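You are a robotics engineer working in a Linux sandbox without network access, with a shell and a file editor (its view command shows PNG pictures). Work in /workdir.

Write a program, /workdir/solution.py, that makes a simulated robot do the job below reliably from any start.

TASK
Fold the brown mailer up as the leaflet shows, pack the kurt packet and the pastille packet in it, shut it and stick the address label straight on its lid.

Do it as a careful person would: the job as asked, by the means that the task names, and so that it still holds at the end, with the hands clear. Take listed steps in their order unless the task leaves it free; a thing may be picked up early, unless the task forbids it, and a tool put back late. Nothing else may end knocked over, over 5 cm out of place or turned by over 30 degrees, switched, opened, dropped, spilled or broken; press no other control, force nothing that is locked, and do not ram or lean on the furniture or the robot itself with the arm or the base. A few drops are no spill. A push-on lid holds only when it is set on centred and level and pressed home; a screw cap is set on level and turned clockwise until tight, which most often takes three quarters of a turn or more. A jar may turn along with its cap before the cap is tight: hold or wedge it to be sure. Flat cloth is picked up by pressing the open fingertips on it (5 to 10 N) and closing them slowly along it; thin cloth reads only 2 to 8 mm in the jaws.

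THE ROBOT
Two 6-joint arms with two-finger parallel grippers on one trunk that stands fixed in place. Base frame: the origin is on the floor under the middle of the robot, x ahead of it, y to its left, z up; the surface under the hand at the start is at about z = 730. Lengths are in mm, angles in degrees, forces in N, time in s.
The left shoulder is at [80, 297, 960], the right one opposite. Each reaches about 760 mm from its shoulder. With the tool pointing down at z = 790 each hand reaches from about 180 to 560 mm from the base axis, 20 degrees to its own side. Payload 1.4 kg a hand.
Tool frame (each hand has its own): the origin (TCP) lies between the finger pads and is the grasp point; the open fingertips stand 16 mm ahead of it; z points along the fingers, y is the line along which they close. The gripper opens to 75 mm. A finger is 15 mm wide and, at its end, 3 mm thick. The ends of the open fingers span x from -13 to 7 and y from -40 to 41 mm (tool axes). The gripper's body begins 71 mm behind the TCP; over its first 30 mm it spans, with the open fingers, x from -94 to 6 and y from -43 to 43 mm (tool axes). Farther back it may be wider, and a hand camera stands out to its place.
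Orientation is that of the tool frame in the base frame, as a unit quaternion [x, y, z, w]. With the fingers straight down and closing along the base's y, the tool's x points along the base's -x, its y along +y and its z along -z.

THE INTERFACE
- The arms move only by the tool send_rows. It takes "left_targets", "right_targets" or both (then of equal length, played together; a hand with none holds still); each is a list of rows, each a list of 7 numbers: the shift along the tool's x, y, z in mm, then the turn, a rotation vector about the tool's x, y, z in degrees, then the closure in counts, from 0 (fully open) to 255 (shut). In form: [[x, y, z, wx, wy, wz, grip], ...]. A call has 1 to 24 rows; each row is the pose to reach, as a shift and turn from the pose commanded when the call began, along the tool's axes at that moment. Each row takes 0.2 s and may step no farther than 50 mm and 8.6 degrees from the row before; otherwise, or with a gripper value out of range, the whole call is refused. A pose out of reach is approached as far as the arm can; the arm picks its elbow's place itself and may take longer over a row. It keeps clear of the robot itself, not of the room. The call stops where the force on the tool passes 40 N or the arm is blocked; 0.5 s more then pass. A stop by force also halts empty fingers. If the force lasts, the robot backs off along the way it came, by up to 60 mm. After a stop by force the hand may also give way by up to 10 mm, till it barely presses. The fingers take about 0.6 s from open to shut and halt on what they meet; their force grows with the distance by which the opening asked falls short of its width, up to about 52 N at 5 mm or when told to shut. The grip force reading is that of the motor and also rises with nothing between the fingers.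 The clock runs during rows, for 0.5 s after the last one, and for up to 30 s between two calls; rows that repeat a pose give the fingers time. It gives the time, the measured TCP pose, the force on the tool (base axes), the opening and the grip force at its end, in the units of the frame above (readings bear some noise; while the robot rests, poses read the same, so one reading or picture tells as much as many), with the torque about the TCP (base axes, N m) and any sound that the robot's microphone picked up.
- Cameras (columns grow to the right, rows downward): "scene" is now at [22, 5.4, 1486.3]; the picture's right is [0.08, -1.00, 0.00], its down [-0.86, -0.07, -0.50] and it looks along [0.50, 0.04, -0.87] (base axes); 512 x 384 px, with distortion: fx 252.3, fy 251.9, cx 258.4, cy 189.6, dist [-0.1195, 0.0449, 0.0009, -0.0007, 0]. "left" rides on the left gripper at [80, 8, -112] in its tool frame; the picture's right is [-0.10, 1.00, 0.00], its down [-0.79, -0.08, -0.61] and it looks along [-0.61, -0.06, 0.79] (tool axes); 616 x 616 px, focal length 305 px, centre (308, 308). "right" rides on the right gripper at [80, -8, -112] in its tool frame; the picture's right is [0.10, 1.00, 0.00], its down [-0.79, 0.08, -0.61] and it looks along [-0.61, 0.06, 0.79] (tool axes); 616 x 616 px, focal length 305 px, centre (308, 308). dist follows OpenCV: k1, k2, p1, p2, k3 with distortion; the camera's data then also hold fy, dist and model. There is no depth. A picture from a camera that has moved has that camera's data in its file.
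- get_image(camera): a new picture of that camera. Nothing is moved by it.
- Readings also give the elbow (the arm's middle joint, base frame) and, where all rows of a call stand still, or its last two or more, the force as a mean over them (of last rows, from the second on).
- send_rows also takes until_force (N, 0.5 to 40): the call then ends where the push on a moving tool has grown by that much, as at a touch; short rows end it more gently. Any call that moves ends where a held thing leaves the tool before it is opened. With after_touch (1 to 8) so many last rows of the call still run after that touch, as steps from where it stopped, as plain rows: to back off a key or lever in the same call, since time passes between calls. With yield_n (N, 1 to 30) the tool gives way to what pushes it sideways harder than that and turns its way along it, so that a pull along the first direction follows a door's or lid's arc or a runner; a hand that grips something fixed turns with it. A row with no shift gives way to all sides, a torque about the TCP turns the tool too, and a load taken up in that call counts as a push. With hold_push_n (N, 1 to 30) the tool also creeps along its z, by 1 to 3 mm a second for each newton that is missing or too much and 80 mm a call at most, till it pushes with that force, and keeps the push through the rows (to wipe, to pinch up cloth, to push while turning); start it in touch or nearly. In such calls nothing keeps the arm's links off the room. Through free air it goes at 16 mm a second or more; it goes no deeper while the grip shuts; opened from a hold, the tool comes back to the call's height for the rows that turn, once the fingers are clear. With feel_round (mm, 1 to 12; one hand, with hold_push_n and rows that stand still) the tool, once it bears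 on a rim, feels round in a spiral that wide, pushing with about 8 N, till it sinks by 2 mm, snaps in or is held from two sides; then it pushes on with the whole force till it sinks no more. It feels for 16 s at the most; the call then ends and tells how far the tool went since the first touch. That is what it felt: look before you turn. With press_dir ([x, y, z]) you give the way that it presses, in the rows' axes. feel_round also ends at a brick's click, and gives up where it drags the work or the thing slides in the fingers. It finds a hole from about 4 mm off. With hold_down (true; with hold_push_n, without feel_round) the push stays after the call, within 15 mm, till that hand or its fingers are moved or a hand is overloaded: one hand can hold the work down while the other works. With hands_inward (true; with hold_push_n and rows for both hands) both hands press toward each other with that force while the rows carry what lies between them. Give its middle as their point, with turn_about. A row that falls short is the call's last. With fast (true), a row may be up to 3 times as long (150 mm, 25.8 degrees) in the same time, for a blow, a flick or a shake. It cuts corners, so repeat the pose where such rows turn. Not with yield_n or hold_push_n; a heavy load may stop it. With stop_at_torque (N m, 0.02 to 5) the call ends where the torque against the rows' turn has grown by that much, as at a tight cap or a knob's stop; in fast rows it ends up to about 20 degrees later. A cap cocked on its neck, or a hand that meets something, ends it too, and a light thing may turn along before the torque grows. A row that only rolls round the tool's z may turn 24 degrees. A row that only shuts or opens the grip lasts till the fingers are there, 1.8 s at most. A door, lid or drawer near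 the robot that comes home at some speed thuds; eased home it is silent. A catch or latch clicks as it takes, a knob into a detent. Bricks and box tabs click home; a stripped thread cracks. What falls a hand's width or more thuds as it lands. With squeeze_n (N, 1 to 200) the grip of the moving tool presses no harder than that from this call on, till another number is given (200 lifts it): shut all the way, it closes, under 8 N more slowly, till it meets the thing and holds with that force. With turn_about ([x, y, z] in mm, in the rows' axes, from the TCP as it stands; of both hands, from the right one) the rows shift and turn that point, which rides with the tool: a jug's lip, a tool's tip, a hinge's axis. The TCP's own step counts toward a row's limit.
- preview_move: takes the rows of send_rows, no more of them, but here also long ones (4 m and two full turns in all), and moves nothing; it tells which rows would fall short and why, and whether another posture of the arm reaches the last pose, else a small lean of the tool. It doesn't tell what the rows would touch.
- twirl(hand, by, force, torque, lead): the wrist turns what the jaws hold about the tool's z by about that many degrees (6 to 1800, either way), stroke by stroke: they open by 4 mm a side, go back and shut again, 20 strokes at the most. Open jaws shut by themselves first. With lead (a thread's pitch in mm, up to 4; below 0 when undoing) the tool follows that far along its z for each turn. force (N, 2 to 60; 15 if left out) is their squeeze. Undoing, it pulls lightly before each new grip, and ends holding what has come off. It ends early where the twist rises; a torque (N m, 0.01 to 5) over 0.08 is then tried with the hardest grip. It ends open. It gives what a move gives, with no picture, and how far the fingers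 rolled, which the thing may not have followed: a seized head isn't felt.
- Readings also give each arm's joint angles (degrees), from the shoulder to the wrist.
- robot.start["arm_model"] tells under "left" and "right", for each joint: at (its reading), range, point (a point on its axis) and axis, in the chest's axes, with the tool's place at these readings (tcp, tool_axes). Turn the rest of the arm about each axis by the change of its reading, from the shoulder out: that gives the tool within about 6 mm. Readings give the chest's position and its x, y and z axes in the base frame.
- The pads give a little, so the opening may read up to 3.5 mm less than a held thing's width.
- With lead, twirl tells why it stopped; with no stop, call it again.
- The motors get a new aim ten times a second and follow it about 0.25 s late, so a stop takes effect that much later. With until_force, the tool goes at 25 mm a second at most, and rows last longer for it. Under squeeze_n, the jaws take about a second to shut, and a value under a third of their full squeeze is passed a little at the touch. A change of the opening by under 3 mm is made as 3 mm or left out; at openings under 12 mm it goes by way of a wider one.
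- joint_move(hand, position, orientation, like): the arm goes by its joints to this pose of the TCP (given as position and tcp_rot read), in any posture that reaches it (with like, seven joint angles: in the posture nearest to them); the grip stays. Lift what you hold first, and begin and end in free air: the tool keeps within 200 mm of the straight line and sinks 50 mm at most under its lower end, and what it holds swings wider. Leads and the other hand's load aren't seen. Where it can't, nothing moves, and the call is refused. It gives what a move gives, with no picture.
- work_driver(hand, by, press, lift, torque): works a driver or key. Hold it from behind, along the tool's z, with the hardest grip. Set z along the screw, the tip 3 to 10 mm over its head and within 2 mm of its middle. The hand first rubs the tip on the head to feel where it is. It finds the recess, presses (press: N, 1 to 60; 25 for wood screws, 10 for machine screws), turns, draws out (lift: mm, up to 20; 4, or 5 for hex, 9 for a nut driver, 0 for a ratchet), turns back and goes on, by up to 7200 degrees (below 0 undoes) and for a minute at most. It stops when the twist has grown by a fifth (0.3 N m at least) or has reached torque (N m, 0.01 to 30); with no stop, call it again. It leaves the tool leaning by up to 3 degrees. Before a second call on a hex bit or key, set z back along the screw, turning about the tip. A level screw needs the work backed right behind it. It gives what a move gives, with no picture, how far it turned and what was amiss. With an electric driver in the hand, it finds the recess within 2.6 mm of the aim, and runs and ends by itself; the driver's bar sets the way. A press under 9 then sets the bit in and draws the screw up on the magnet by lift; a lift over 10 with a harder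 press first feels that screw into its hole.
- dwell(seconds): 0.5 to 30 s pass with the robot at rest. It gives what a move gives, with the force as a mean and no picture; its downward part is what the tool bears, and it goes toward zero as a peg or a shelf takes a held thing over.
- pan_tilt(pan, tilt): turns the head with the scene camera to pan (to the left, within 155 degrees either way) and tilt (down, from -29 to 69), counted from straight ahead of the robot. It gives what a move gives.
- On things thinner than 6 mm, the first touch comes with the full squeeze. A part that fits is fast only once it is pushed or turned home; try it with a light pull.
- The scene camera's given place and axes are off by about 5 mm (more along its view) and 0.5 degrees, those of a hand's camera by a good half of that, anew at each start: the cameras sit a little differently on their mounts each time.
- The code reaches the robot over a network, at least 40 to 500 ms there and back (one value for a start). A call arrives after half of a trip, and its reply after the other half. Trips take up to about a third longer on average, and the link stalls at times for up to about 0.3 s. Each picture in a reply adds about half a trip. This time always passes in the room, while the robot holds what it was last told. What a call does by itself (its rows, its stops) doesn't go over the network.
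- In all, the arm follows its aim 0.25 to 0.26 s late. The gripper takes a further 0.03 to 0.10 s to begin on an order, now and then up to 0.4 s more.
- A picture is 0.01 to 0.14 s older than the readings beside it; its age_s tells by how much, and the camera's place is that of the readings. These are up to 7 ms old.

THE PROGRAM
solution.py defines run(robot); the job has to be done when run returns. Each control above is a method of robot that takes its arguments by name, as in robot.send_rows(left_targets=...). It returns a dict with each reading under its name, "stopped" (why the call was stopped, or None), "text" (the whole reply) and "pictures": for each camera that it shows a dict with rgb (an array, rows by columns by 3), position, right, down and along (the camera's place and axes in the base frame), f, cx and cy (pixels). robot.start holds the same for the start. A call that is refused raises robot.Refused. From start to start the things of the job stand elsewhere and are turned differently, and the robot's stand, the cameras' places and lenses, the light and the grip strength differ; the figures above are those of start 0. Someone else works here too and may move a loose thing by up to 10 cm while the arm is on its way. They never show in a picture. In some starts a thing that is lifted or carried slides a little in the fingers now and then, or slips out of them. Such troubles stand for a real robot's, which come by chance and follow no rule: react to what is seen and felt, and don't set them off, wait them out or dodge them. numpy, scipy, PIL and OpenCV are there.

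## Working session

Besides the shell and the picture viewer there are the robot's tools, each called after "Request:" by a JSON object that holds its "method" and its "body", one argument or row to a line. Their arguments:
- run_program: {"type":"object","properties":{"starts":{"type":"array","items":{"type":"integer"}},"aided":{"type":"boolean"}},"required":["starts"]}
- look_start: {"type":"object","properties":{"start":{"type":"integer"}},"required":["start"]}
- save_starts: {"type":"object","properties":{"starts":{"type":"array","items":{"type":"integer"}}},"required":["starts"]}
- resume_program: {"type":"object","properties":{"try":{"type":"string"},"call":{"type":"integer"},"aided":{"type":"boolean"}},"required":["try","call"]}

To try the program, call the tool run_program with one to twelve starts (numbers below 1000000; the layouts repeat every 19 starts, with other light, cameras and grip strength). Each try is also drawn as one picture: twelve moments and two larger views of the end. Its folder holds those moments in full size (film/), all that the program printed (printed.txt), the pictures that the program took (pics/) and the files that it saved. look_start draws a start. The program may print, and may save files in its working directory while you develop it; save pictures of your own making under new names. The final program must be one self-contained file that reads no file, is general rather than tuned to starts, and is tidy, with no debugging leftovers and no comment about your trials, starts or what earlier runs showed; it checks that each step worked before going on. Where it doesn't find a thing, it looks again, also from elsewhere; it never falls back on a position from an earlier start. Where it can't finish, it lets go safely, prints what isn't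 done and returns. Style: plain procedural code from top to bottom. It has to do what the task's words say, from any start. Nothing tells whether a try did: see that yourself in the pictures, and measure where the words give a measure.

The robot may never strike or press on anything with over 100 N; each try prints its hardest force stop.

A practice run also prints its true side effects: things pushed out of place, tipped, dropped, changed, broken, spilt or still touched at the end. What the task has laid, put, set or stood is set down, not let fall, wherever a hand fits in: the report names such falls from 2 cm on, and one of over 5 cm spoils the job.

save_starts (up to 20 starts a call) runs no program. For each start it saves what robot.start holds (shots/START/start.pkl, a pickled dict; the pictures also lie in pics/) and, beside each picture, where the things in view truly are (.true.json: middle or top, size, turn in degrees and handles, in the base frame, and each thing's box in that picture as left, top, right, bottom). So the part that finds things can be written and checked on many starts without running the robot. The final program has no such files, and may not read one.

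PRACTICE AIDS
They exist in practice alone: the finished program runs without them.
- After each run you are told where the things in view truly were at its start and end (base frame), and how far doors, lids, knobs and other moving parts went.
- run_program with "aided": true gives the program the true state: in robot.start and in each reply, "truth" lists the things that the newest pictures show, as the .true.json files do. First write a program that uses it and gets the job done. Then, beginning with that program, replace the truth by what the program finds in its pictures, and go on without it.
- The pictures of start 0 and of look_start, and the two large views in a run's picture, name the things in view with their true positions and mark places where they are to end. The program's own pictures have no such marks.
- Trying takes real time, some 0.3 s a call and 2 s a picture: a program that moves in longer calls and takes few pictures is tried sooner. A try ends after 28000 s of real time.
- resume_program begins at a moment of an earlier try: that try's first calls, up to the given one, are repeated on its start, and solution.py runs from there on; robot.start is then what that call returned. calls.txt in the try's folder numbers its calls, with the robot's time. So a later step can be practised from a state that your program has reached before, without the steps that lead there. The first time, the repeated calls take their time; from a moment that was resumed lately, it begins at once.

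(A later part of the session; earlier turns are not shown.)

```bash
cd /workdir; for d in runs/080_start*; do echo "== $d"; grep -aE "^ +r[0-9]+ |right roll|RECOVER|GAVE|CHECKPOINT lock" $d/log.txt | tr -s ' ' | sed 's/ in .* off \(.*\) R / off \1 R /; s/[{}'"'"':]//g' | cut -c1-130; done; grep -a STOP runs/080*/trace.txt | cut -c1-160
```

```text
== runs/080_start284
 RECOVER None drag_blank an arm met something
 RECOVER None look None
 r0 grip 95.5 o- t1 i1 F92 B91 lid2 w- ears - - 88 92 box 447,-36,732 -97 0 off 0,-9,-7 R 89,18,33 off 3,1,1
 r6 o78 t-8 i-9 F- B- lid- w0 ears 89 89 88 93 box 452,-40,734 -100 2 off -22,6,-5 R 90,17,33 off 8,1,1
 r5 o41 t1 i0 F92 B91 lid- w- ears - - 88 92 box 451,-39,733 -99 1 off 2,1,4 R 91,17,33 off 8,1,1
 RECOVER left lock a side flap has caught on the wing
 r0 grip 92.0 o39 t1 i0 F92 B84 lid- w- ears - - 89 91 box 449,-43,732 -99 0 off 1,-7,-3 R 92,19,32 off -2,2,4
 r6 o90 t10 i9 F- B- lid- w0 ears 90 90 89 91 box 449,-43,732 -99 1 off 6,-3,3 R 92,18,32 off -1,1,3
 r19 o90 t69 i111 F- B- lid- w- ears 90 90 86 91 box 448,-48,732 -101 1 off 2,-38,-16 R 92,20,33 off 5,1,3
CHECKPOINT lockL 533.2
 right roll 6 lag -7.4 iR 5, tR 6, oR 90 w 56.0
 right roll 19 lag 1.8 oR 90, iR 106, tR 74, F 88 w 8.5
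CHECKPOINT lockR 593.1
== runs/080_start308
 r0 grip 95.5 o- t1 i1 F92 B88 lid-1 w- ears - - 89 91 box 434,-30,731 -89 0 off -1,-8,-5 R 92,14,39 off 3,3,7
 r6 o90 t8 i6 F- B- lid- w0 ears 90 90 91 93 box 434,-30,731 -89 0 off 5,-2,4 R 90,15,39 off 2,4,7
 r19 o90 t71 i109 F- B- lid- w- ears 90 90 88 93 box 435,-30,732 -91 1 off 1,-33,-16 R 90,15,41 off 3,3,7
CHECKPOINT lockL 412.8
 right roll 6 lag -5.9 tR 10, iR 8, oR 90 w 56.0
 right roll 19 lag -0.6 oR 90, iR 106, tR 74 w 8.7
CHECKPOINT lockR 469.3
== runs/080_start315
 r0 grip 95.5 o- t1 i1 F92 B88 lid2 w- ears - - 89 92 box 437,-40,731 -89 0 off 1,-9,-4 R 89,14,36 off 1,2,4
 r6 o90 t7 i6 F- B- lid- w0 ears 90 90 89 92 box 437,-40,731 -89 0 off 7,-2,4 R 89,15,37 off 1,3,4
 r19 o90 t72 i108 F- B- lid- w- ears 90 90 87 93 box 440,-40,732 -91 1 off 1,-28,-15 R 89,15,39 off 2,3,5
CHECKPOINT lockL 416.3
 right roll 6 lag -4.8 tR 9, iR 7, oR 90 w 55.9
 right roll 19 lag -1.9 oR 90, iR 107, tR 73, F 88 w 8.7
CHECKPOINT lockR 476.5
== runs/080_start316
 r0 grip 95.5 o- t1 i1 F92 B86 lid-1 w- ears - - 88 94 box 447,-8,731 -90 0 off 1,-10,-7 R 90,12,38 off 1,1,6
 r6 o90 t7 i6 F- B- lid- w0 ears 90 90 88 94 box 447,-8,731 -90 0 off 5,-4,4 R 89,12,39 off 0,1,7
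 r19 o90 t71 i109 F- B- lid- w- ears 90 90 87 93 box 449,-8,733 -91 1 off 1,-34,-15 R 89,13,42 off 0,2,8
CHECKPOINT lockL 392.9
 right roll 6 lag -7.1 tR 8, iR 7, oR 90, F 90 w 56.1
 right roll 19 lag -4.5 oR 90, iR 101, tR 80, F 89 w 8.8
CHECKPOINT lockR 451.6
== runs/080_start326
 r0 grip 95.5 o- t1 i1 F92 B88 lid3 w- ears - - 88 93 box 444,-32,731 -89 0 off 1,-9,-5 R 91,15,37 off 2,1,5
 r6 o90 t8 i7 F- B- lid- w0 ears 90 90 88 93 box 444,-32,731 -89 0 off 7,-1,6 R 90,16,38 off 1,2,5
 r19 o90 t72 i108 F- B- lid- w- ears 90 90 87 92 box 448,-33,732 -91 0 off 1,-27,-15 R 90,15,38 off 3,2,4
CHECKPOINT lockL 380.8
 right roll 6 lag -4.7 tR 9, iR 8, oR 90 w 55.9
 right roll 19 lag -1.0 oR 90, iR 108, tR 72, F 90 w 8.6
CHECKPOINT lockR 431.9
== runs/080_start333
 RECOVER None attempt an arm met something
 r0 grip 95.5 o38 t1 i1 F92 B84 lid- w- ears - - 89 91 box 446,69,731 -89 0 off 0,-8,-4 R 91,11,39 off 1,2,6
 r6 o90 t10 i8 F- B- lid- w0 ears 90 90 89 91 box 446,69,731 -89 0 off 6,-5,0 R 91,10,38 off 1,1,6
 r19 o90 t70 i110 F91 B- lid- w- ears 90 90 87 93 box 449,67,733 -91 1 off 0,-38,-17 R 89,12,41 off 1,3,7
CHECKPOINT lockL 442.4
 right roll 6 lag -5.8 tR 10, iR 8, oR 90 w 55.4
 right roll 19 lag -0.2 oR 90, iR 110, tR 70, F 91 w 8.6
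CHECKPOINT lockR 494.2
== runs/080_start402
 r0 grip 95.5 o- t1 i1 F92 B89 lid2 w- ears - - 88 93 box 462,-34,731 -90 0 off 1,-9,-4 R 90,14,38 off 0,2,6
 r6 o90 t8 i6 F- B- lid- w0 ears 90 90 88 93 box 462,-34,731 -90 0 off 7,1,8 R 89,15,38 off 0,3,6
 r19 o90 t73 i107 F- B- lid- w- ears 90 90 86 92 box 465,-34,732 -92 0 off 0,-26,-15 R 91,14,38 off 2,2,5
CHECKPOINT lockL 373.8
 right roll 6 lag -7.9 tR 10, iR 8, oR 90 w 56.5
 right roll 19 lag -5.7 oR 90, iR 105, tR 75 w 8.6
CHECKPOINT lockR 424.5
== runs/080_start403
 r0 grip 95.5 o39 t1 i1 F92 B86 lid- w- ears - - 89 91 box 441,-30,731 -91 0 off 2,-7,-5 R 93,13,39 off 3,3,7
 r6 o90 t10 i8 F- B- lid- w0 ears 90 90 89 91 box 441,-30,731 -91 0 off 7,-1,5 R 92,13,39 off 2,2,7
 r19 o90 t80 i100 F- B- lid- w- ears 90 90 87 93 box 443,-30,732 -92 1 off 0,-32,-16 R 92,13,40 off 2,3,7
CHECKPOINT lockL 389.8
 right roll 6 lag -5.3 tR 9, iR 7, oR 90 w 55.9
 right roll 19 lag 0.6 oR 90, iR 104, tR 77, F 89 w 8.6
CHECKPOINT lockR 440.8
== runs/080_start404
 r0 grip 95.5 o- t0 i1 F92 B85 lid4 w- ears - - 88 93 box 448,1,731 -91 0 off -1,-8,-4 R 89,15,38 off -1,1,6
 r6 o90 t8 i7 F- B- lid- w0 ears 90 90 88 93 box 448,1,731 -91 0 off 5,-5,3 R 88,15,39 off -2,1,7
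 r19 o90 t73 i107 F- B- lid- w- ears 90 90 87 93 box 451,1,732 -92 1 off -1,-30,-15 R 90,15,41 off 0,3,7
CHECKPOINT lockL 425.2
 right roll 6 lag -4.5 tR 10, iR 8, oR 90 w 56.3
 right roll 19 lag -3.3 iR 106, oR 90, tR 74 w 8.5
CHECKPOINT lockR 482.6
== runs/080_start405
 r0 grip 95.5 o- t1 i1 F92 B87 lid5 w- ears - - 89 92 box 442,-27,731 -89 0 off 1,-11,-6 R 90,15,35 off 0,3,3
 r6 o90 t9 i8 F- B- lid- w0 ears 90 90 89 92 box 442,-27,731 -89 0 off 7,-1,4 R 90,15,36 off 0,4,4
 r19 o90 t71 i109 F- B- lid- w- ears 90 90 87 92 box 444,-29,732 -91 0 off 1,-29,-14 R 90,15,37 off 2,3,3
CHECKPOINT lockL 462.0
 right roll 6 lag -6.9 tR 9, iR 7, oR 90 w 55.8
 right roll 19 lag -2.4 oR 90, iR 107, tR 73, F 90 w 8.6
CHECKPOINT lockR 516.0
== runs/080_start408
 r0 grip 95.5 o- t1 i1 F92 B88 lid2 w- ears - - 88 93 box 447,-35,731 -91 0 off 1,-10,-5 R 89,16,38 off 1,2,6
 r6 o90 t8 i6 F- B- lid- w0 ears 90 90 89 93 box 447,-35,731 -91 0 off 8,0,7 R 89,16,38 off 1,2,6
 r19 o90 t74 i106 F- B- lid- w- ears 90 90 88 93 box 448,-35,732 -91 0 off 1,-32,-16 R 89,14,38 off 1,2,4
CHECKPOINT lockL 383.3
 right roll 6 lag -5.6 tR 10, iR 8, oR 90 w 55.8
 right roll 19 lag -0.1 oR 90, iR 107, tR 74 w 8.6
CHECKPOINT lockR 431.7
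== runs/080_start410
 r0 grip 95.5 o- t1 i1 F92 B89 lid5 w- ears - - 88 93 box 437,-31,731 -89 0 off 1,-9,-5 R 90,14,36 off 2,2,4
 r6 o90 t7 i6 F- B- lid- w-0 ears 90 90 88 93 box 437,-31,731 -89 0 off 7,-3,3 R 90,15,37 off 2,2,5
 r19 o90 t73 i107 F- B- lid- w- ears 90 90 85 92 box 441,-31,731 -93 0 off 3,-24,-13 R 90,16,37 off 3,2,3
CHECKPOINT lockL 372.2
 right roll 6 lag -7.6 tR 10, iR 8, oR 90 w 56.5
 right roll 19 lag -1.0 oR 90, iR 109, tR 72 w 8.6
CHECKPOINT lockR 421.5
runs/080_start284/trace.txt:78.8 drag STOP L -50,27,6 o0,0,0 f0,-5,2 w0 R 130,151,-7 o0,0,0 f-3,4,-2 w0 box 332,-6,731,-100,0 
runs/080_start333/trace.txt:338.5 fold_ears STOP L -146,104,6 o0,0,0 f3,-9,2 w0 box 437,74,731,-88,0 beL1
runs/080_start333/trace.txt:414.6 drop_tabs STOP L -97,-57,72 o0,0,0 f-3,-7,8 w10 box 450,66,732,-91,0 iL97 oR33 tL83
runs/080_start405/trace.txt:430.6 drop_tabs STOP L -96,-55,72 o0,0,0 f-1,-2,3 w9 box 446,-27,736,-90,4 beR94 feR86 iL90 tL91
```

```bash
cd /workdir && for s in 315 316; do grep -a -B1 "wR" runs/080_start$s/trace.txt | cut -c1-190; echo; done; grep -a "wR[2-9]\|wL[2-9]" runs/07[4-7]*/trace.txt | grep -a -v "fold_wings\|draw_lid\|wings_and\|tuck\|lid \|backed" | cut -c1-170 | head; cat src/[a-y]_*.py > solution.py; cp solution.py /tmp/final.py; python3 /tmp/unused.py; awk 'length>140' solution.py | wc -l
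```

```text
446.3 drop_tabs R 89,-50,71 o-10,-12,4 f-2,-9,27 w24 box 438,48,731,-88,0 B88 iR87 tR93
448.4 drop_tabs R 94,-35,147 o-6,3,5 f0,-1,-5 w24 box 438,48,732,-88,0 iL87 iR88 tR91 wR5

239.7 fold_ears R 176,107,37 o2,-3,0 f0,1,2 w0 box 437,95,731,-90,0 
246.4 fold_ears R 128,53,111 o-3,4,4 f0,-1,-2 w0 box 438,96,731,-89,0 B34 beR82 wR1
--
422.4 drop_tabs R 90,-50,73 o-11,-12,6 f1,-7,23 w23 box 434,112,732,-88,0 iR88
424.5 drop_tabs R 93,-33,145 o-7,0,3 f1,-2,-4 w24 box 431,111,732,-89,0 iL87 tR91 wR6

runs/074_start253/trace.txt:688.6 slide_between L -144,-33,50 o0,4,2 f1,-2,-5 w0 R 141,-34,46 o-1,0,-2 f-3,7,-4 w0 box 454,60,731,-88,0 lid37 wL86 wR87
runs/074_start253/trace.txt:731.7 recover L -149,110,128 o-3,5,-2 f1,-10,-2 w20 R 30,25,164 o0,1,-1 f-7,8,1 w69 box 431,62,731,-88,0 tL92 wL61
runs/074_start253/trace.txt:795.1 slide_between L -74,-43,51 o1,6,3 f3,1,-6 w0 R 198,57,43 o10,-7,-5 f-2,4,-4 w0 box 432,116,731,-111,0 F89 iL89 iR89 tL90 tR90 wR53
runs/074_start253/trace.txt:797.4 slide_between L -125,-70,149 o2,2,-1 f5,-8,-2 w0 R 240,87,152 o-1,0,2 f4,-10,-1 w0 box 432,116,731,-111,0 lid-37 wL59
runs/074_start253/trace.txt:813.4 recover STOP L 84,36,85 o0,0,0 f-1,-2,3 w20 R 316,41,201 o0,0,0 f6,-7,-3 w20 box 433,116,731,-111,0 lid-47 wR36
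runs/074_start253/trace.txt:815.2 recover STOP L 85,36,79 o0,0,0 f0,1,2 w28 box 433,116,731,-111,0 lid-44 wR42
runs/074_start253/trace.txt:819.4 recover STOP L 107,18,65 o0,0,0 f-3,-3,-2 w36 box 433,116,731,-111,0 wR38
runs/074_start253/trace.txt:823.0 look L 108,20,68 o1,2,3 f-5,-9,0 w36 R 342,54,198 o-1,-1,-1 f1,0,0 w28 box 433,116,731,-111,0 wR42
runs/074_start253/trace.txt:828.3 recover STOP L 111,16,57 o0,0,0 f-6,-8,3 w43 R 342,54,198 o0,0,0 f0,1,0 w36 box 433,116,731,-111,0 lid-46 wR41
runs/074_start253/trace.txt:829.9 recover STOP L 112,18,57 o0,0,0 f1,0,0 w51 box 433,116,731,-111,0 wR42
unused ['run']
dups []
{'ends': 2, 'overview': 3, 'rounds': 10, 'handled': 6, 'bare': 2, 'clicks': 4, 'first_place': 8, 'front': 4, 'clear': 4, 'things': 15, 'unsure': 4, 'err': 10, 'last': 13, 'mount': 6, 'ear_grip': 3, 'place_for': 14, 'arm': 15, 'robot': 7, 'box': 100}
0
```

```bash
cd /workdir && cat src/[a-y]_*.py > /tmp/chk.py && cmp /tmp/chk.py solution.py && cp solution.py v/sol_081.py && wc solution.py
```

```text
  2353  16036 115211 solution.py
```

Request:
{"method": "run_program", "body": {
  "starts": [412,413,414,415,416,417,418,419,420,421,422,423]
}}

```text
start 412: the program ran to its end; ended at 665 s after 371 calls; force stops 0; side effects: none; picture: runs/081_start412/film.png
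truly, at the start (base frame, mm): brown mailer middle [391.0, -179.0, 731.0], turned 32.0 degrees; kurt packet middle [415.0, 165.0, 740.0], turned 116.0 degrees; brown mailer inside top [389.0, -176.0, 733.0], turned 32.0 degrees; pastille packet middle [408.0, 401.0, 739.0], turned 174.0 degrees; address label middle [277.0, -508.0, 805.0], turned -86.0 degrees; brown mailer left outer wall middle [281.0, -249.0, 731.0], turned to 0.0 degrees (shut 90.0, open 0.0); brown mailer left wall top middle [252.0, -267.0, 731.0], turned to 0.0 degrees (shut 90.0, open 0.0); brown mailer left front ear middle [337.0, -325.0, 731.0], turned to -0.0 degrees (shut 90.0, open 0.0); brown mailer left back ear middle [236.0, -166.0, 731.0], turned to 0.0 degrees (shut 90.0, open 0.0); brown mailer left inner wall middle [223.0, -286.0, 731.0], turned to 0.0 degrees (shut 90.0, open 0.0); brown mailer front wall middle [442.0, -259.0, 731.0], turned to 0.0 degrees (shut 90.0, open 0.0); brown mailer back wall middle [339.0, -98.0, 731.0], turned to -0.0 degrees (shut 90.0, open 0.0); brown mailer left lid wing middle [195.0, -77.0, 731.0], turned to 0.0 degrees (shut 90.0, open 0.0); brown mailer lid middle [289.0, -19.0, 731.0], turned to -0.0 degrees (shut 90.0, open 0.0); brown mailer right outer wall middle [501.0, -109.0, 731.0], turned to 0.0 degrees (shut 90.0, open 0.0); brown mailer right front ear middle [546.0, -192.0, 731.0], turned to -0.0 degrees (shut 90.0, open 0.0)
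truly, at the end (base frame, mm): address label middle [464.0, 34.0, 794.0], turned -91.0 degrees; label feeder middle [310.0, -506.0, 767.0], turned -86.0 degrees
truly, parts that move: brown mailer left outer wall turns from 90 (shut) to 0 (open) degrees: 0 at the start, -0.1 to 90.4 on the way, 89.6 at the end; brown mailer left wall top turns from 90 (shut) to 0 (open) degrees: 0 at the start, 0 to 94.5 on the way, 92.3 at the end; brown mailer left front ear turns from 90 (shut) to 0 (open) degrees: -0 at the start, -1.2 to 90 on the way, 89.6 at the end; brown mailer left back ear turns from 90 (shut) to 0 (open) degrees: 0 at the start, 0 to 90 on the way, 89.6 at the end; brown mailer left inner wall turns from 90 (shut) to 0 (open) degrees: 0 at the start, 0 to 104.4 on the way, 87 at the end; brown mailer front wall turns from 90 (shut) to 0 (open) degrees: 0 at the start, 0 to 94.1 on the way, 89.3 at the end; brown mailer back wall turns from 90 (shut) to 0 (open) degrees: -0 at the start, -0 to 91.2 on the way, 90.9 at the end; brown mailer left lid wing turns from 90 (shut) to 0 (open) degrees: 0 at the start, -1.9 to 93 on the way, 89 at the end
107 s, done: laying the blank ready
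161 s, done: raising the front wall
190 s, done: raising the back wall
208 s, done: turning the mailer
252 s, done: folding the right ears and side
266 s, done: sliding the mailer over
310 s, done: folding the left ears and side
367 s, done: locking the left side
417 s, done: locking the right side
487 s, done: packing
515 s, done: folding the wings
588 s, done: folding the tuck and shutting the lid
662 s, done: sticking the label on
665 s, done: the last check
The mailer is folded, packed, shut and labelled.

start 413: the program ran to its end; ended at 722 s after 371 calls; force stops 0; side effects: none; picture: runs/081_start413/film.png
truly, at the start (base frame, mm): brown mailer middle [331.0, -115.0, 731.0], turned -107.0 degrees; kurt packet middle [355.0, 296.0, 740.0], turned 173.0 degrees; brown mailer inside top [335.0, -117.0, 733.0], turned -107.0 degrees; pastille packet middle [527.0, 162.0, 739.0], turned 154.0 degrees; address label middle [358.0, -437.0, 805.0], turned -60.0 degrees; brown mailer right outer wall middle [294.0, -240.0, 731.0], turned to 0.0 degrees (shut 90.0, open 0.0); brown mailer right back ear middle [386.0, -261.0, 731.0], turned to 0.0 degrees (shut 90.0, open 0.0); brown mailer right wall top middle [284.0, -273.0, 731.0], turned to 0.0 degrees (shut 90.0, open 0.0); brown mailer right inner wall middle [274.0, -306.0, 731.0], turned to 0.0 degrees (shut 90.0, open 0.0); brown mailer back wall middle [423.0, -143.0, 731.0], turned to -0.0 degrees (shut 90.0, open 0.0); brown mailer right front ear middle [206.0, -207.0, 731.0], turned to -0.0 degrees (shut 90.0, open 0.0); brown mailer left inner wall middle [388.0, 75.0, 731.0], turned to 0.0 degrees (shut 90.0, open 0.0); brown mailer left front ear middle [276.0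, 30.0, 731.0], turned to -0.0 degrees (shut 90.0, open 0.0); brown mailer left wall top middle [378.0, 42.0, 731.0], turned to 0.0 degrees (shut 90.0, open 0.0); brown mailer front wall middle [240.0, -88.0, 731.0], turned to 0.0 degrees (shut 90.0, open 0.0); brown mailer left outer wall middle [368.0, 9.0, 731.0], turned to 0.0 degrees (shut 90.0, open 0.0)
truly, at the end (base frame, mm): brown mailer middle [463.0, 48.0, 731.0], turned -91.0 degrees; address label middle [464.0, 44.0, 794.0], turned -91.0 degrees; label feeder middle [386.0, -421.0, 767.0], turned -60.0 degrees
truly, parts that move: brown mailer right outer wall turns from 90 (shut) to 0 (open) degrees: 0 at the start, -0.2 to 90.4 on the way, 89.6 at the end; brown mailer right back ear turns from 90 (shut) to 0 (open) degrees: 0 at the start, 0 to 93.3 on the way, 89.6 at the end; brown mailer right wall top turns from 90 (shut) to 0 (open) degrees: 0 at the start, -0.1 to 94.2 on the way, 93.3 at the end; brown mailer right inner wall turns from 90 (shut) to 0 (open) degrees: 0 at the start, -0.1 to 109.3 on the way, 86 at the end; brown mailer back wall turns from 90 (shut) to 0 (open) degrees: -0 at the start, -0 to 91.2 on the way, 90.8 at the end; brown mailer right front ear turns from 90 (shut) to 0 (open) degrees: -0 at the start, -1.2 to 90 on the way, 89.6 at the end; brown mailer left inner wall turns from 90 (shut) to 0 (open) degrees: 0 at the start, 0 to 103 on the way, 87.8 at the end; brown mailer left front ear turns from 90 (shut) to 0 (open) degrees: -0 at the start, -1.2 to 89.6 on the way, 89.6 at the end
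148 s, done: laying the blank ready
203 s, done: raising the front wall
234 s, done: raising the back wall
254 s, done: turning the mailer
301 s, done: folding the right ears and side
316 s, done: sliding the mailer over
364 s, done: folding the left ears and side
423 s, done: locking the left side
476 s, done: locking the right side
531 s, done: packing
561 s, done: folding the wings
639 s, done: folding the tuck and shutting the lid
719 s, done: sticking the label on
722 s, done: the last check
The mailer is folded, packed, shut and labelled.

start 414: the program ran to its end; ended at 841 s after 396 calls; force stops 2, the hardest at 40 N; side effects: none; picture: runs/081_start414/film.png
truly, at the start (base frame, mm): brown mailer middle [391.0, -62.0, 731.0], turned 131.0 degrees; kurt packet middle [325.0, 248.0, 740.0], turned 111.0 degrees; brown mailer inside top [388.0, -65.0, 733.0], turned 131.0 degrees; pastille packet middle [374.0, 454.0, 739.0], turned -32.0 degrees; address label middle [295.0, -416.0, 805.0], turned -111.0 degrees; brown mailer back wall middle [319.0, -125.0, 731.0], turned to -0.0 degrees (shut 90.0, open 0.0); brown mailer lid middle [248.0, -187.0, 731.0], turned to -0.0 degrees (shut 90.0, open 0.0); brown mailer right back ear middle [238.0, -31.0, 731.0], turned to 0.0 degrees (shut 90.0, open 0.0); brown mailer right lid wing middle [174.0, -104.0, 731.0], turned to 0.0 degrees (shut 90.0, open 0.0); brown mailer left back ear middle [401.0, -217.0, 731.0], turned to 0.0 degrees (shut 90.0, open 0.0); brown mailer right outer wall middle [305.0, 36.0, 731.0], turned to 0.0 degrees (shut 90.0, open 0.0); brown mailer right inner wall middle [260.0, 88.0, 731.0], turned to 0.0 degrees (shut 90.0, open 0.0); brown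 mailer left lid wing middle [320.0, -271.0, 731.0], turned to 0.0 degrees (shut 90.0, open 0.0); brown mailer right wall top middle [282.0, 62.0, 731.0], turned to 0.0 degrees (shut 90.0, open 0.0); brown mailer left outer wall middle [476.0, -160.0, 731.0], turned to 0.0 degrees (shut 90.0, open 0.0); brown mailer right front ear middle [380.0, 93.0, 731.0], turned to -0.0 degrees (shut 90.0, open 0.0)
truly, at the end (base frame, mm): address label middle [464.0, 42.0, 794.0], turned -90.0 degrees; label feeder middle [325.0, -428.0, 767.0], turned -111.0 degrees
truly, parts that move: brown mailer back wall turns from 90 (shut) to 0 (open) degrees: -0 at the start, -0.1 to 91.2 on the way, 90.8 at the end; brown mailer lid turns from 90 (shut) to 0 (open) degrees: -0 at the start, -1.9 to 91.3 on the way, 91.3 at the end; brown mailer right back ear turns from 90 (shut) to 0 (open) degrees: 0 at the start, 0 to 92.8 on the way, 89.6 at the end; brown mailer right lid wing turns from 90 (shut) to 0 (open) degrees: 0 at the start, -0.7 to 94.1 on the way, 89 at the end; brown mailer left back ear turns from 90 (shut) to 0 (open) degrees: 0 at the start, 0 to 90 on the way, 89.6 at the end; brown mailer right outer wall turns from 90 (shut) to 0 (open) degrees: 0 at the start, -0.5 to 90.4 on the way, 89.6 at the end; brown mailer right inner wall turns from 90 (shut) to 0 (open) degrees: 0 at the start, 0 to 109.1 on the way, 86.5 at the end; brown mailer left lid wing turns from 90 (shut) to 0 (open) degrees: 0 at the start, -0.3 to 95.1 on the way, 89 at the end
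186 s, done: laying the blank ready
246 s, done: raising the front wall
281 s, done: raising the back wall
302 s, done: turning the mailer
354 s, done: folding the right ears and side
371 s, done: sliding the mailer over
423 s, done: folding the left ears and side
490 s, done: locking the left side
549 s, done: locking the right side
609 s, done: packing
642 s, done: folding the wings
729 s, done: folding the tuck and shutting the lid
836 s, done: sticking the label on
840 s, done: the last check
The mailer is folded, packed, shut and labelled.

start 415: the program ran to its end; ended at 768 s after 385 calls; force stops 0; side effects: none; picture: runs/081_start415/film.png
truly, at the start (base frame, mm): brown mailer middle [424.0, 29.0, 731.0], turned -109.0 degrees; kurt packet middle [562.0, 293.0, 740.0], turned 125.0 degrees; brown mailer inside top [427.0, 28.0, 733.0], turned -109.0 degrees; pastille packet middle [414.0, 303.0, 739.0], turned -20.0 degrees; address label middle [301.0, -404.0, 805.0], turned -74.0 degrees; brown mailer right front ear middle [294.0, -56.0, 731.0], turned to -0.0 degrees (shut 90.0, open 0.0); brown mailer right outer wall middle [381.0, -93.0, 731.0], turned to 0.0 degrees (shut 90.0, open 0.0); brown mailer right wall top middle [369.0, -126.0, 731.0], turned to 0.0 degrees (shut 90.0, open 0.0); brown mailer right inner wall middle [358.0, -159.0, 731.0], turned to 0.0 degrees (shut 90.0, open 0.0); brown mailer front wall middle [334.0, 61.0, 731.0], turned to 0.0 degrees (shut 90.0, open 0.0); brown mailer right back ear middle [472.0, -119.0, 731.0], turned to 0.0 degrees (shut 90.0, open 0.0); brown mailer back wall middle [514.0, -3.0, 731.0], turned to -0.0 degrees (shut 90.0, open 0.0); brown mailer left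 front ear middle [376.0, 177.0, 731.0], turned to -0.0 degrees (shut 90.0, open 0.0); brown mailer right lid wing middle [567.0, -138.0, 731.0], turned to 0.0 degrees (shut 90.0, open 0.0); brown mailer left outer wall middle [467.0, 152.0, 731.0], turned to 0.0 degrees (shut 90.0, open 0.0); brown mailer left wall top middle [478.0, 185.0, 731.0], turned to 0.0 degrees (shut 90.0, open 0.0)
truly, at the end (base frame, mm): address label middle [467.0, 45.0, 794.0], turned -90.0 degrees; label feeder middle [333.0, -395.0, 767.0], turned -74.0 degrees
truly, parts that move: brown mailer right front ear turns from 90 (shut) to 0 (open) degrees: -0 at the start, -1.2 to 90 on the way, 89.6 at the end; brown mailer right outer wall turns from 90 (shut) to 0 (open) degrees: 0 at the start, -0.2 to 90.4 on the way, 89.6 at the end; brown mailer right wall top turns from 90 (shut) to 0 (open) degrees: 0 at the start, 0 to 93.8 on the way, 92 at the end; brown mailer right inner wall turns from 90 (shut) to 0 (open) degrees: 0 at the start, 0 to 108.4 on the way, 87.4 at the end; brown mailer front wall turns from 90 (shut) to 0 (open) degrees: 0 at the start, 0 to 92.1 on the way, 89.3 at the end; brown mailer right back ear turns from 90 (shut) to 0 (open) degrees: 0 at the start, 0 to 93.6 on the way, 89.6 at the end; brown mailer back wall turns from 90 (shut) to 0 (open) degrees: -0 at the start, -0 to 91.2 on the way, 91 at the end; brown mailer left front ear turns from 90 (shut) to 0 (open) degrees: -0 at the start, -1.2 to 90.1 on the way, 89.6 at the end
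148 s, done: laying the blank ready
206 s, done: raising the front wall
238 s, done: raising the back wall
258 s, done: turning the mailer
307 s, done: folding the right ears and side
322 s, done: sliding the mailer over
370 s, done: folding the left ears and side
460 s, done: locking the left side
516 s, done: locking the right side
571 s, done: packing
602 s, done: folding the wings
683 s, done: folding the tuck and shutting the lid
764 s, done: sticking the label on
768 s, done: the last check
The mailer is folded, packed, shut and labelled.

start 416: the program ran to its end; ended at 777 s after 375 calls; force stops 1, the hardest at 44 N; side effects: none; picture: runs/081_start416/film.png
truly, at the start (base frame, mm): brown mailer middle [356.0, -79.0, 731.0], turned -56.0 degrees; kurt packet middle [273.0, 404.0, 740.0], turned 1.0 degrees; brown mailer inside top [359.0, -77.0, 733.0], turned -56.0 degrees; pastille packet middle [418.0, 266.0, 739.0], turned 55.0 degrees; address label middle [298.0, -365.0, 805.0], turned -120.0 degrees; brown mailer left front ear middle [209.0, -28.0, 731.0], turned to -0.0 degrees (shut 90.0, open 0.0); brown mailer front wall middle [277.0, -132.0, 731.0], turned to 0.0 degrees (shut 90.0, open 0.0); brown mailer left outer wall middle [284.0, 29.0, 731.0], turned to 0.0 degrees (shut 90.0, open 0.0); brown mailer left inner wall middle [246.0, 87.0, 731.0], turned to 0.0 degrees (shut 90.0, open 0.0); brown mailer left back ear middle [366.0, 76.0, 731.0], turned to 0.0 degrees (shut 90.0, open 0.0); brown mailer left wall top middle [265.0, 58.0, 731.0], turned to 0.0 degrees (shut 90.0, open 0.0); brown mailer left lid wing middle [453.0, 119.0, 731.0], turned to 0.0 degrees (shut 90.0, open 0.0); brown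 mailer back wall middle [435.0, -26.0, 731.0], turned to -0.0 degrees (shut 90.0, open 0.0); brown mailer right front ear middle [346.0, -234.0, 731.0], turned to -0.0 degrees (shut 90.0, open 0.0); brown mailer right outer wall middle [428.0, -187.0, 731.0], turned to 0.0 degrees (shut 90.0, open 0.0); brown mailer right wall top middle [447.0, -216.0, 731.0], turned to 0.0 degrees (shut 90.0, open 0.0)
truly, at the end (base frame, mm): address label middle [460.0, 42.0, 794.0], turned -93.0 degrees; label feeder middle [326.0, -381.0, 767.0], turned -120.0 degrees
truly, parts that move: brown mailer left front ear turns from 90 (shut) to 0 (open) degrees: -0 at the start, -1.2 to 90 on the way, 89.6 at the end; brown mailer front wall turns from 90 (shut) to 0 (open) degrees: 0 at the start, 0 to 93.4 on the way, 89.3 at the end; brown mailer left outer wall turns from 90 (shut) to 0 (open) degrees: 0 at the start, -0.2 to 90.4 on the way, 89.6 at the end; brown mailer left inner wall turns from 90 (shut) to 0 (open) degrees: 0 at the start, 0 to 109.6 on the way, 87.4 at the end; brown mailer left back ear turns from 90 (shut) to 0 (open) degrees: 0 at the start, 0 to 90 on the way, 89.6 at the end; brown mailer left wall top turns from 90 (shut) to 0 (open) degrees: 0 at the start, 0 to 94.8 on the way, 92 at the end; brown mailer left lid wing turns from 90 (shut) to 0 (open) degrees: 0 at the start, -0.7 to 92.3 on the way, 89 at the end; brown mailer back wall turns from 90 (shut) to 0 (open) degrees: -0 at the start, -0 to 91.2 on the way, 91.1 at the end
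128 s, done: laying the blank ready
187 s, done: raising the front wall
221 s, done: raising the back wall
242 s, done: turning the mailer
310 s, done: folding the right ears and side
327 s, done: sliding the mailer over
378 s, done: folding the left ears and side
456 s, done: locking the left side
511 s, done: locking the right side
571 s, done: packing
603 s, done: folding the wings
688 s, done: folding the tuck and shutting the lid
773 s, done: sticking the label on
777 s, done: the last check
The mailer is folded, packed, shut and labelled.

start 417: the program ran to its end; ended at 701 s after 389 calls; force stops 0; side effects: none; picture: runs/081_start417/film.png
truly, at the start (base frame, mm): brown mailer middle [443.0, 67.0, 731.0], turned -123.0 degrees; kurt packet middle [291.0, 396.0, 740.0], turned -94.0 degrees; brown mailer inside top [446.0, 65.0, 733.0], turned -123.0 degrees; pastille packet middle [337.0, 253.0, 739.0], turned 94.0 degrees; address label middle [480.0, -373.0, 805.0], turned -71.0 degrees; brown mailer right inner wall middle [333.0, -99.0, 731.0], turned to 0.0 degrees (shut 90.0, open 0.0); brown mailer right wall top middle [352.0, -71.0, 731.0], turned to 0.0 degrees (shut 90.0, open 0.0); brown mailer right outer wall middle [371.0, -42.0, 731.0], turned to 0.0 degrees (shut 90.0, open 0.0); brown mailer right front ear middle [296.0, 15.0, 731.0], turned to -0.0 degrees (shut 90.0, open 0.0); brown mailer right back ear middle [453.0, -88.0, 731.0], turned to 0.0 degrees (shut 90.0, open 0.0); brown mailer left front ear middle [432.0, 222.0, 731.0], turned to -0.0 degrees (shut 90.0, open 0.0); brown mailer front wall middle [363.0, 119.0, 731.0], turned to 0.0 degrees (shut 90.0, open 0.0); brown mailer right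 lid wing middle [541.0, -130.0, 731.0], turned to 0.0 degrees (shut 90.0, open 0.0); brown mailer back wall middle [522.0, 14.0, 731.0], turned to -0.0 degrees (shut 90.0, open 0.0); brown mailer left outer wall middle [514.0, 175.0, 731.0], turned to 0.0 degrees (shut 90.0, open 0.0); brown mailer left wall top middle [533.0, 204.0, 731.0], turned to 0.0 degrees (shut 90.0, open 0.0)
truly, at the end (base frame, mm): address label middle [462.0, 33.0, 794.0], turned -92.0 degrees; label feeder middle [511.0, -362.0, 767.0], turned -71.0 degrees
truly, parts that move: brown mailer right inner wall turns from 90 (shut) to 0 (open) degrees: 0 at the start, 0 to 108.4 on the way, 87.9 at the end; brown mailer right wall top turns from 90 (shut) to 0 (open) degrees: 0 at the start, -0.1 to 93.5 on the way, 91.4 at the end; brown mailer right outer wall turns from 90 (shut) to 0 (open) degrees: 0 at the start, -0.1 to 90.4 on the way, 89.6 at the end; brown mailer right front ear turns from 90 (shut) to 0 (open) degrees: -0 at the start, -1.4 to 90 on the way, 89.6 at the end; brown mailer right back ear turns from 90 (shut) to 0 (open) degrees: 0 at the start, 0 to 92.9 on the way, 89.6 at the end; brown mailer left front ear turns from 90 (shut) to 0 (open) degrees: -0 at the start, -1.4 to 89.8 on the way, 89.6 at the end; brown mailer front wall turns from 90 (shut) to 0 (open) degrees: 0 at the start, 0 to 93.4 on the way, 89.3 at the end; brown mailer right lid wing turns from 90 (shut) to 0 (open) degrees: 0 at the start, -0.5 to 94.6 on the way, 89 at the end
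138 s, done: laying the blank ready
192 s, done: raising the front wall
222 s, done: raising the back wall
240 s, done: turning the mailer
284 s, done: folding the right ears and side
299 s, done: sliding the mailer over
344 s, done: folding the left ears and side
401 s, done: locking the left side
452 s, done: locking the right side
513 s, done: packing
542 s, done: folding the wings
625 s, done: folding the tuck and shutting the lid
698 s, done: sticking the label on
701 s, done: the last check
The mailer is folded, packed, shut and labelled.

start 418: the program ran to its end; ended at 742 s after 377 calls; force stops 0; side effects: none; picture: runs/081_start418/film.png
truly, at the start (base frame, mm): brown mailer middle [418.0, 52.0, 731.0], turned -132.0 degrees; kurt packet middle [549.0, 519.0, 740.0], turned 119.0 degrees; brown mailer inside top [421.0, 49.0, 733.0], turned -132.0 degrees; pastille packet middle [305.0, 373.0, 739.0], turned 162.0 degrees; address label middle [431.0, -371.0, 805.0], turned -67.0 degrees; brown mailer right wall top middle [309.0, -71.0, 731.0], turned to 0.0 degrees (shut 90.0, open 0.0); brown mailer right inner wall middle [286.0, -97.0, 731.0], turned to 0.0 degrees (shut 90.0, open 0.0); brown mailer right outer wall middle [332.0, -45.0, 731.0], turned to 0.0 degrees (shut 90.0, open 0.0); brown mailer right front ear middle [265.0, 22.0, 731.0], turned to -0.0 degrees (shut 90.0, open 0.0); brown mailer right back ear middle [406.0, -103.0, 731.0], turned to 0.0 degrees (shut 90.0, open 0.0); brown mailer front wall middle [347.0, 115.0, 731.0], turned to 0.0 degrees (shut 90.0, open 0.0); brown mailer back wall middle [490.0, -11.0, 731.0], turned to -0.0 degrees (shut 90.0, open 0.0); brown mailer left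 front ear middle [429.0, 207.0, 731.0], turned to -0.0 degrees (shut 90.0, open 0.0); brown mailer right lid wing middle [487.0, -157.0, 731.0], turned to 0.0 degrees (shut 90.0, open 0.0); brown mailer lid middle [560.0, -74.0, 731.0], turned to -0.0 degrees (shut 90.0, open 0.0); brown mailer left outer wall middle [504.0, 149.0, 731.0], turned to 0.0 degrees (shut 90.0, open 0.0)
truly, at the end (base frame, mm): address label middle [463.0, 39.0, 794.0], turned -89.0 degrees; label feeder middle [462.0, -358.0, 767.0], turned -67.0 degrees
truly, parts that move: brown mailer right wall top turns from 90 (shut) to 0 (open) degrees: 0 at the start, 0 to 94 on the way, 93.4 at the end; brown mailer right inner wall turns from 90 (shut) to 0 (open) degrees: 0 at the start, 0 to 103.2 on the way, 85.9 at the end; brown mailer right outer wall turns from 90 (shut) to 0 (open) degrees: 0 at the start, -0.1 to 90.4 on the way, 89.6 at the end; brown mailer right front ear turns from 90 (shut) to 0 (open) degrees: -0 at the start, -1.2 to 90 on the way, 89.6 at the end; brown mailer right back ear turns from 90 (shut) to 0 (open) degrees: 0 at the start, 0 to 92.9 on the way, 89.6 at the end; brown mailer front wall turns from 90 (shut) to 0 (open) degrees: 0 at the start, 0 to 93.6 on the way, 89.3 at the end; brown mailer back wall turns from 90 (shut) to 0 (open) degrees: -0 at the start, -0 to 91.2 on the way, 90.8 at the end; brown mailer left front ear turns from 90 (shut) to 0 (open) degrees: -0 at the start, -1.2 to 90 on the way, 89.6 at the end
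116 s, done: laying the blank ready
174 s, done: raising the front wall
206 s, done: raising the back wall
226 s, done: turning the mailer
275 s, done: folding the right ears and side
291 s, done: sliding the mailer over
339 s, done: folding the left ears and side
402 s, done: locking the left side
457 s, done: locking the right side
537 s, done: packing
568 s, done: folding the wings
657 s, done: folding the tuck and shutting the lid
739 s, done: sticking the label on
742 s, done: the last check
The mailer is folded, packed, shut and labelled.

start 419: the program ran to its end; ended at 697 s after 386 calls; force stops 0; side effects: none; picture: runs/081_start419/film.png
truly, at the start (base frame, mm): brown mailer middle [367.0, 29.0, 731.0], turned -131.0 degrees; kurt packet middle [306.0, 308.0, 740.0], turned -124.0 degrees; brown mailer inside top [370.0, 26.0, 733.0], turned -131.0 degrees; pastille packet middle [486.0, 340.0, 739.0], turned -49.0 degrees; address label middle [361.0, -331.0, 805.0], turned -74.0 degrees; brown mailer right outer wall middle [282.0, -69.0, 731.0], turned to 0.0 degrees (shut 90.0, open 0.0); brown mailer right wall top middle [259.0, -96.0, 731.0], turned to 0.0 degrees (shut 90.0, open 0.0); brown mailer front wall middle [296.0, 91.0, 731.0], turned to 0.0 degrees (shut 90.0, open 0.0); brown mailer left front ear middle [377.0, 184.0, 731.0], turned to -0.0 degrees (shut 90.0, open 0.0); brown mailer right front ear middle [215.0, -3.0, 731.0], turned to -0.0 degrees (shut 90.0, open 0.0); brown mailer right inner wall middle [237.0, -122.0, 731.0], turned to 0.0 degrees (shut 90.0, open 0.0); brown mailer right back ear middle [358.0, -126.0, 731.0], turned to 0.0 degrees (shut 90.0, open 0.0); brown mailer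 left outer wall middle [453.0, 127.0, 731.0], turned to 0.0 degrees (shut 90.0, open 0.0); brown mailer left wall top middle [476.0, 153.0, 731.0], turned to 0.0 degrees (shut 90.0, open 0.0); brown mailer back wall middle [440.0, -34.0, 731.0], turned to -0.0 degrees (shut 90.0, open 0.0); brown mailer left inner wall middle [498.0, 179.0, 731.0], turned to 0.0 degrees (shut 90.0, open 0.0)
truly, at the end (base frame, mm): address label middle [462.0, 40.0, 794.0], turned -90.0 degrees; label feeder middle [393.0, -323.0, 767.0], turned -74.0 degrees
truly, parts that move: brown mailer right outer wall turns from 90 (shut) to 0 (open) degrees: 0 at the start, -0.3 to 90.4 on the way, 89.6 at the end; brown mailer right wall top turns from 90 (shut) to 0 (open) degrees: 0 at the start, 0 to 94.2 on the way, 93.3 at the end; brown mailer front wall turns from 90 (shut) to 0 (open) degrees: 0 at the start, 0 to 93.1 on the way, 89.3 at the end; brown mailer left front ear turns from 90 (shut) to 0 (open) degrees: -0 at the start, -1.3 to 90 on the way, 89.6 at the end; brown mailer right front ear turns from 90 (shut) to 0 (open) degrees: -0 at the start, -1.3 to 90 on the way, 89.6 at the end; brown mailer right inner wall turns from 90 (shut) to 0 (open) degrees: 0 at the start, -0.1 to 106.9 on the way, 86 at the end; brown mailer right back ear turns from 90 (shut) to 0 (open) degrees: 0 at the start, 0 to 92.2 on the way, 89.6 at the end; brown mailer left outer wall turns from 90 (shut) to 0 (open) degrees: 0 at the start, -0.7 to 90.4 on the way, 89.6 at the end
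133 s, done: laying the blank ready
187 s, done: raising the front wall
216 s, done: raising the back wall
234 s, done: turning the mailer
279 s, done: folding the right ears and side
294 s, done: sliding the mailer over
338 s, done: folding the left ears and side
395 s, done: locking the left side
446 s, done: locking the right side
517 s, done: packing
546 s, done: folding the wings
618 s, done: folding the tuck and shutting the lid
694 s, done: sticking the label on
697 s, done: the last check
The mailer is folded, packed, shut and labelled.

start 420: the program ran to its end; ended at 745 s after 394 calls; force stops 1, the hardest at 40 N; side effects: none; picture: runs/081_start420/film.png
truly, at the start (base frame, mm): brown mailer middle [423.0, -63.0, 731.0], turned -121.0 degrees; kurt packet middle [258.0, 208.0, 740.0], turned -116.0 degrees; brown mailer inside top [427.0, -65.0, 733.0], turned -121.0 degrees; pastille packet middle [389.0, 219.0, 739.0], turned 174.0 degrees; address label middle [325.0, -392.0, 805.0], turned -61.0 degrees; brown mailer left front ear middle [406.0, 92.0, 731.0], turned to -0.0 degrees (shut 90.0, open 0.0); brown mailer front wall middle [342.0, -14.0, 731.0], turned to 0.0 degrees (shut 90.0, open 0.0); brown mailer left outer wall middle [490.0, 49.0, 731.0], turned to 0.0 degrees (shut 90.0, open 0.0); brown mailer left wall top middle [508.0, 78.0, 731.0], turned to 0.0 degrees (shut 90.0, open 0.0); brown mailer right front ear middle [279.0, -120.0, 731.0], turned to -0.0 degrees (shut 90.0, open 0.0); brown mailer left inner wall middle [526.0, 108.0, 731.0], turned to 0.0 degrees (shut 90.0, open 0.0); brown mailer right outer wall middle [356.0, -174.0, 731.0], turned to 0.0 degrees (shut 90.0, open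 0.0); brown mailer right wall top middle [338.0, -204.0, 731.0], turned to 0.0 degrees (shut 90.0, open 0.0); brown mailer right inner wall middle [320.0, -233.0, 731.0], turned to 0.0 degrees (shut 90.0, open 0.0); brown mailer left back ear middle [568.0, -6.0, 731.0], turned to 0.0 degrees (shut 90.0, open 0.0); brown mailer back wall middle [505.0, -112.0, 731.0], turned to -0.0 degrees (shut 90.0, open 0.0)
truly, at the end (base frame, mm): address label middle [471.0, 44.0, 794.0], turned -92.0 degrees; label feeder middle [354.0, -376.0, 767.0], turned -61.0 degrees
truly, parts that move: brown mailer left front ear turns from 90 (shut) to 0 (open) degrees: -0 at the start, -1.2 to 89.7 on the way, 89.6 at the end; brown mailer front wall turns from 90 (shut) to 0 (open) degrees: 0 at the start, 0 to 94 on the way, 89.3 at the end; brown mailer left outer wall turns from 90 (shut) to 0 (open) degrees: 0 at the start, -0.1 to 90.1 on the way, 89.6 at the end; brown mailer left wall top turns from 90 (shut) to 0 (open) degrees: 0 at the start, 0 to 94.6 on the way, 92.4 at the end; brown mailer right front ear turns from 90 (shut) to 0 (open) degrees: -0 at the start, -1.2 to 90 on the way, 89.6 at the end; brown mailer left inner wall turns from 90 (shut) to 0 (open) degrees: 0 at the start, 0 to 109.2 on the way, 87 at the end; brown mailer right outer wall turns from 90 (shut) to 0 (open) degrees: 0 at the start, -0.2 to 90.4 on the way, 89.6 at the end; brown mailer right wall top turns from 90 (shut) to 0 (open) degrees: 0 at the start, -0.1 to 94 on the way, 92.3 at the end
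181 s, done: laying the blank ready
236 s, done: raising the front wall
266 s, done: raising the back wall
286 s, done: turning the mailer
332 s, done: folding the right ears and side
347 s, done: sliding the mailer over
393 s, done: folding the left ears and side
452 s, done: locking the left side
504 s, done: locking the right side
558 s, done: packing
588 s, done: folding the wings
664 s, done: folding the tuck and shutting the lid
741 s, done: sticking the label on
744 s, done: the last check
The mailer is folded, packed, shut and labelled.

start 421: the program ran to its end; ended at 74 s after 42 calls; force stops 0; side effects: none; picture: runs/081_start421/film.png
truly, at the start (base frame, mm): brown mailer middle [503.0, -78.0, 731.0], turned 48.0 degrees; kurt packet middle [394.0, 370.0, 740.0], turned 1.0 degrees; brown mailer inside top [500.0, -76.0, 733.0], turned 48.0 degrees; pastille packet middle [515.0, 479.0, 739.0], turned -69.0 degrees; address label middle [405.0, -359.0, 805.0], turned -104.0 degrees; brown mailer tuck flap middle [297.0, 110.0, 731.0], turned to -0.0 degrees (shut 90.0, open 0.0); brown mailer right lid wing middle [437.0, 132.0, 731.0], turned to 0.0 degrees (shut 90.0, open 0.0); brown mailer lid middle [364.0, 50.0, 731.0], turned to -0.0 degrees (shut 90.0, open 0.0); brown mailer left lid wing middle [288.0, -31.0, 731.0], turned to 0.0 degrees (shut 90.0, open 0.0); brown mailer left back ear middle [350.0, -106.0, 731.0], turned to 0.0 degrees (shut 90.0, open 0.0); brown mailer right back ear middle [517.0, 76.0, 731.0], turned to 0.0 degrees (shut 90.0, open 0.0); brown mailer back wall middle [433.0, -14.0, 731.0], turned to -0.0 degrees (shut 90.0, open 0.0); brown mailer left wall top middle [392.0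, -200.0, 731.0], turned to 0.0 degrees (shut 90.0, open 0.0); brown mailer left inner wall middle [369.0, -225.0, 731.0], turned to 0.0 degrees (shut 90.0, open 0.0); brown mailer left outer wall middle [415.0, -174.0, 731.0], turned to 0.0 degrees (shut 90.0, open 0.0); brown mailer right outer wall middle [591.0, 17.0, 731.0], turned to 0.0 degrees (shut 90.0, open 0.0)
truly, at the end (base frame, mm): brown mailer middle [454.0, -31.0, 731.0], turned 12.0 degrees; kurt packet middle [387.0, 402.0, 740.0], turned -10.0 degrees; brown mailer inside top [453.0, -27.0, 733.0], turned 12.0 degrees; pastille packet middle [515.0, 479.0, 739.0], turned -69.0 degrees; address label middle [405.0, -359.0, 805.0], turned -104.0 degrees; label feeder middle [437.0, -367.0, 767.0], turned -104.0 degrees; brown mailer tuck flap middle [397.0, 243.0, 732.0], turned to 0.1 degrees (shut 90.0, open 0.0)
truly, parts that move: brown mailer tuck flap turns from 90 (shut) to 0 (open) degrees: -0 at the start, -0 to 0.1 on the way, 0.1 at the end; brown mailer right lid wing turns from 90 (shut) to 0 (open) degrees: 0 at the start, 0 to 0.5 on the way, 0.5 at the end; brown mailer lid turns from 90 (shut) to 0 (open) degrees: -0 at the start, -0 to -0 on the way, -0 at the end; brown mailer left lid wing turns from 90 (shut) to 0 (open) degrees: 0 at the start, 0 to 0 on the way, 0 at the end; brown mailer left back ear turns from 90 (shut) to 0 (open) degrees: 0 at the start, 0 to 0.4 on the way, 0.4 at the end; brown mailer right back ear turns from 90 (shut) to 0 (open) degrees: 0 at the start, 0 to 0.4 on the way, 0.4 at the end; brown mailer back wall turns from 90 (shut) to 0 (open) degrees: -0 at the start, -0 to -0 on the way, 0 at the end; brown mailer left wall top turns from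 90 (shut) to 0 (open) degrees: 0 at the start, -0.1 to 0 on the way, -0.1 at the end
Gave up: the mailer is not where or as it should be. Not done: laying the blank ready, raising the front wall, raising the back wall, turning the mailer, folding the right ears and side, sliding the mailer over, folding the left ears and side, locking the left side, locking the right side, packing, folding the wings, folding the tuck and shutting the lid, sticking the label on, the last check.

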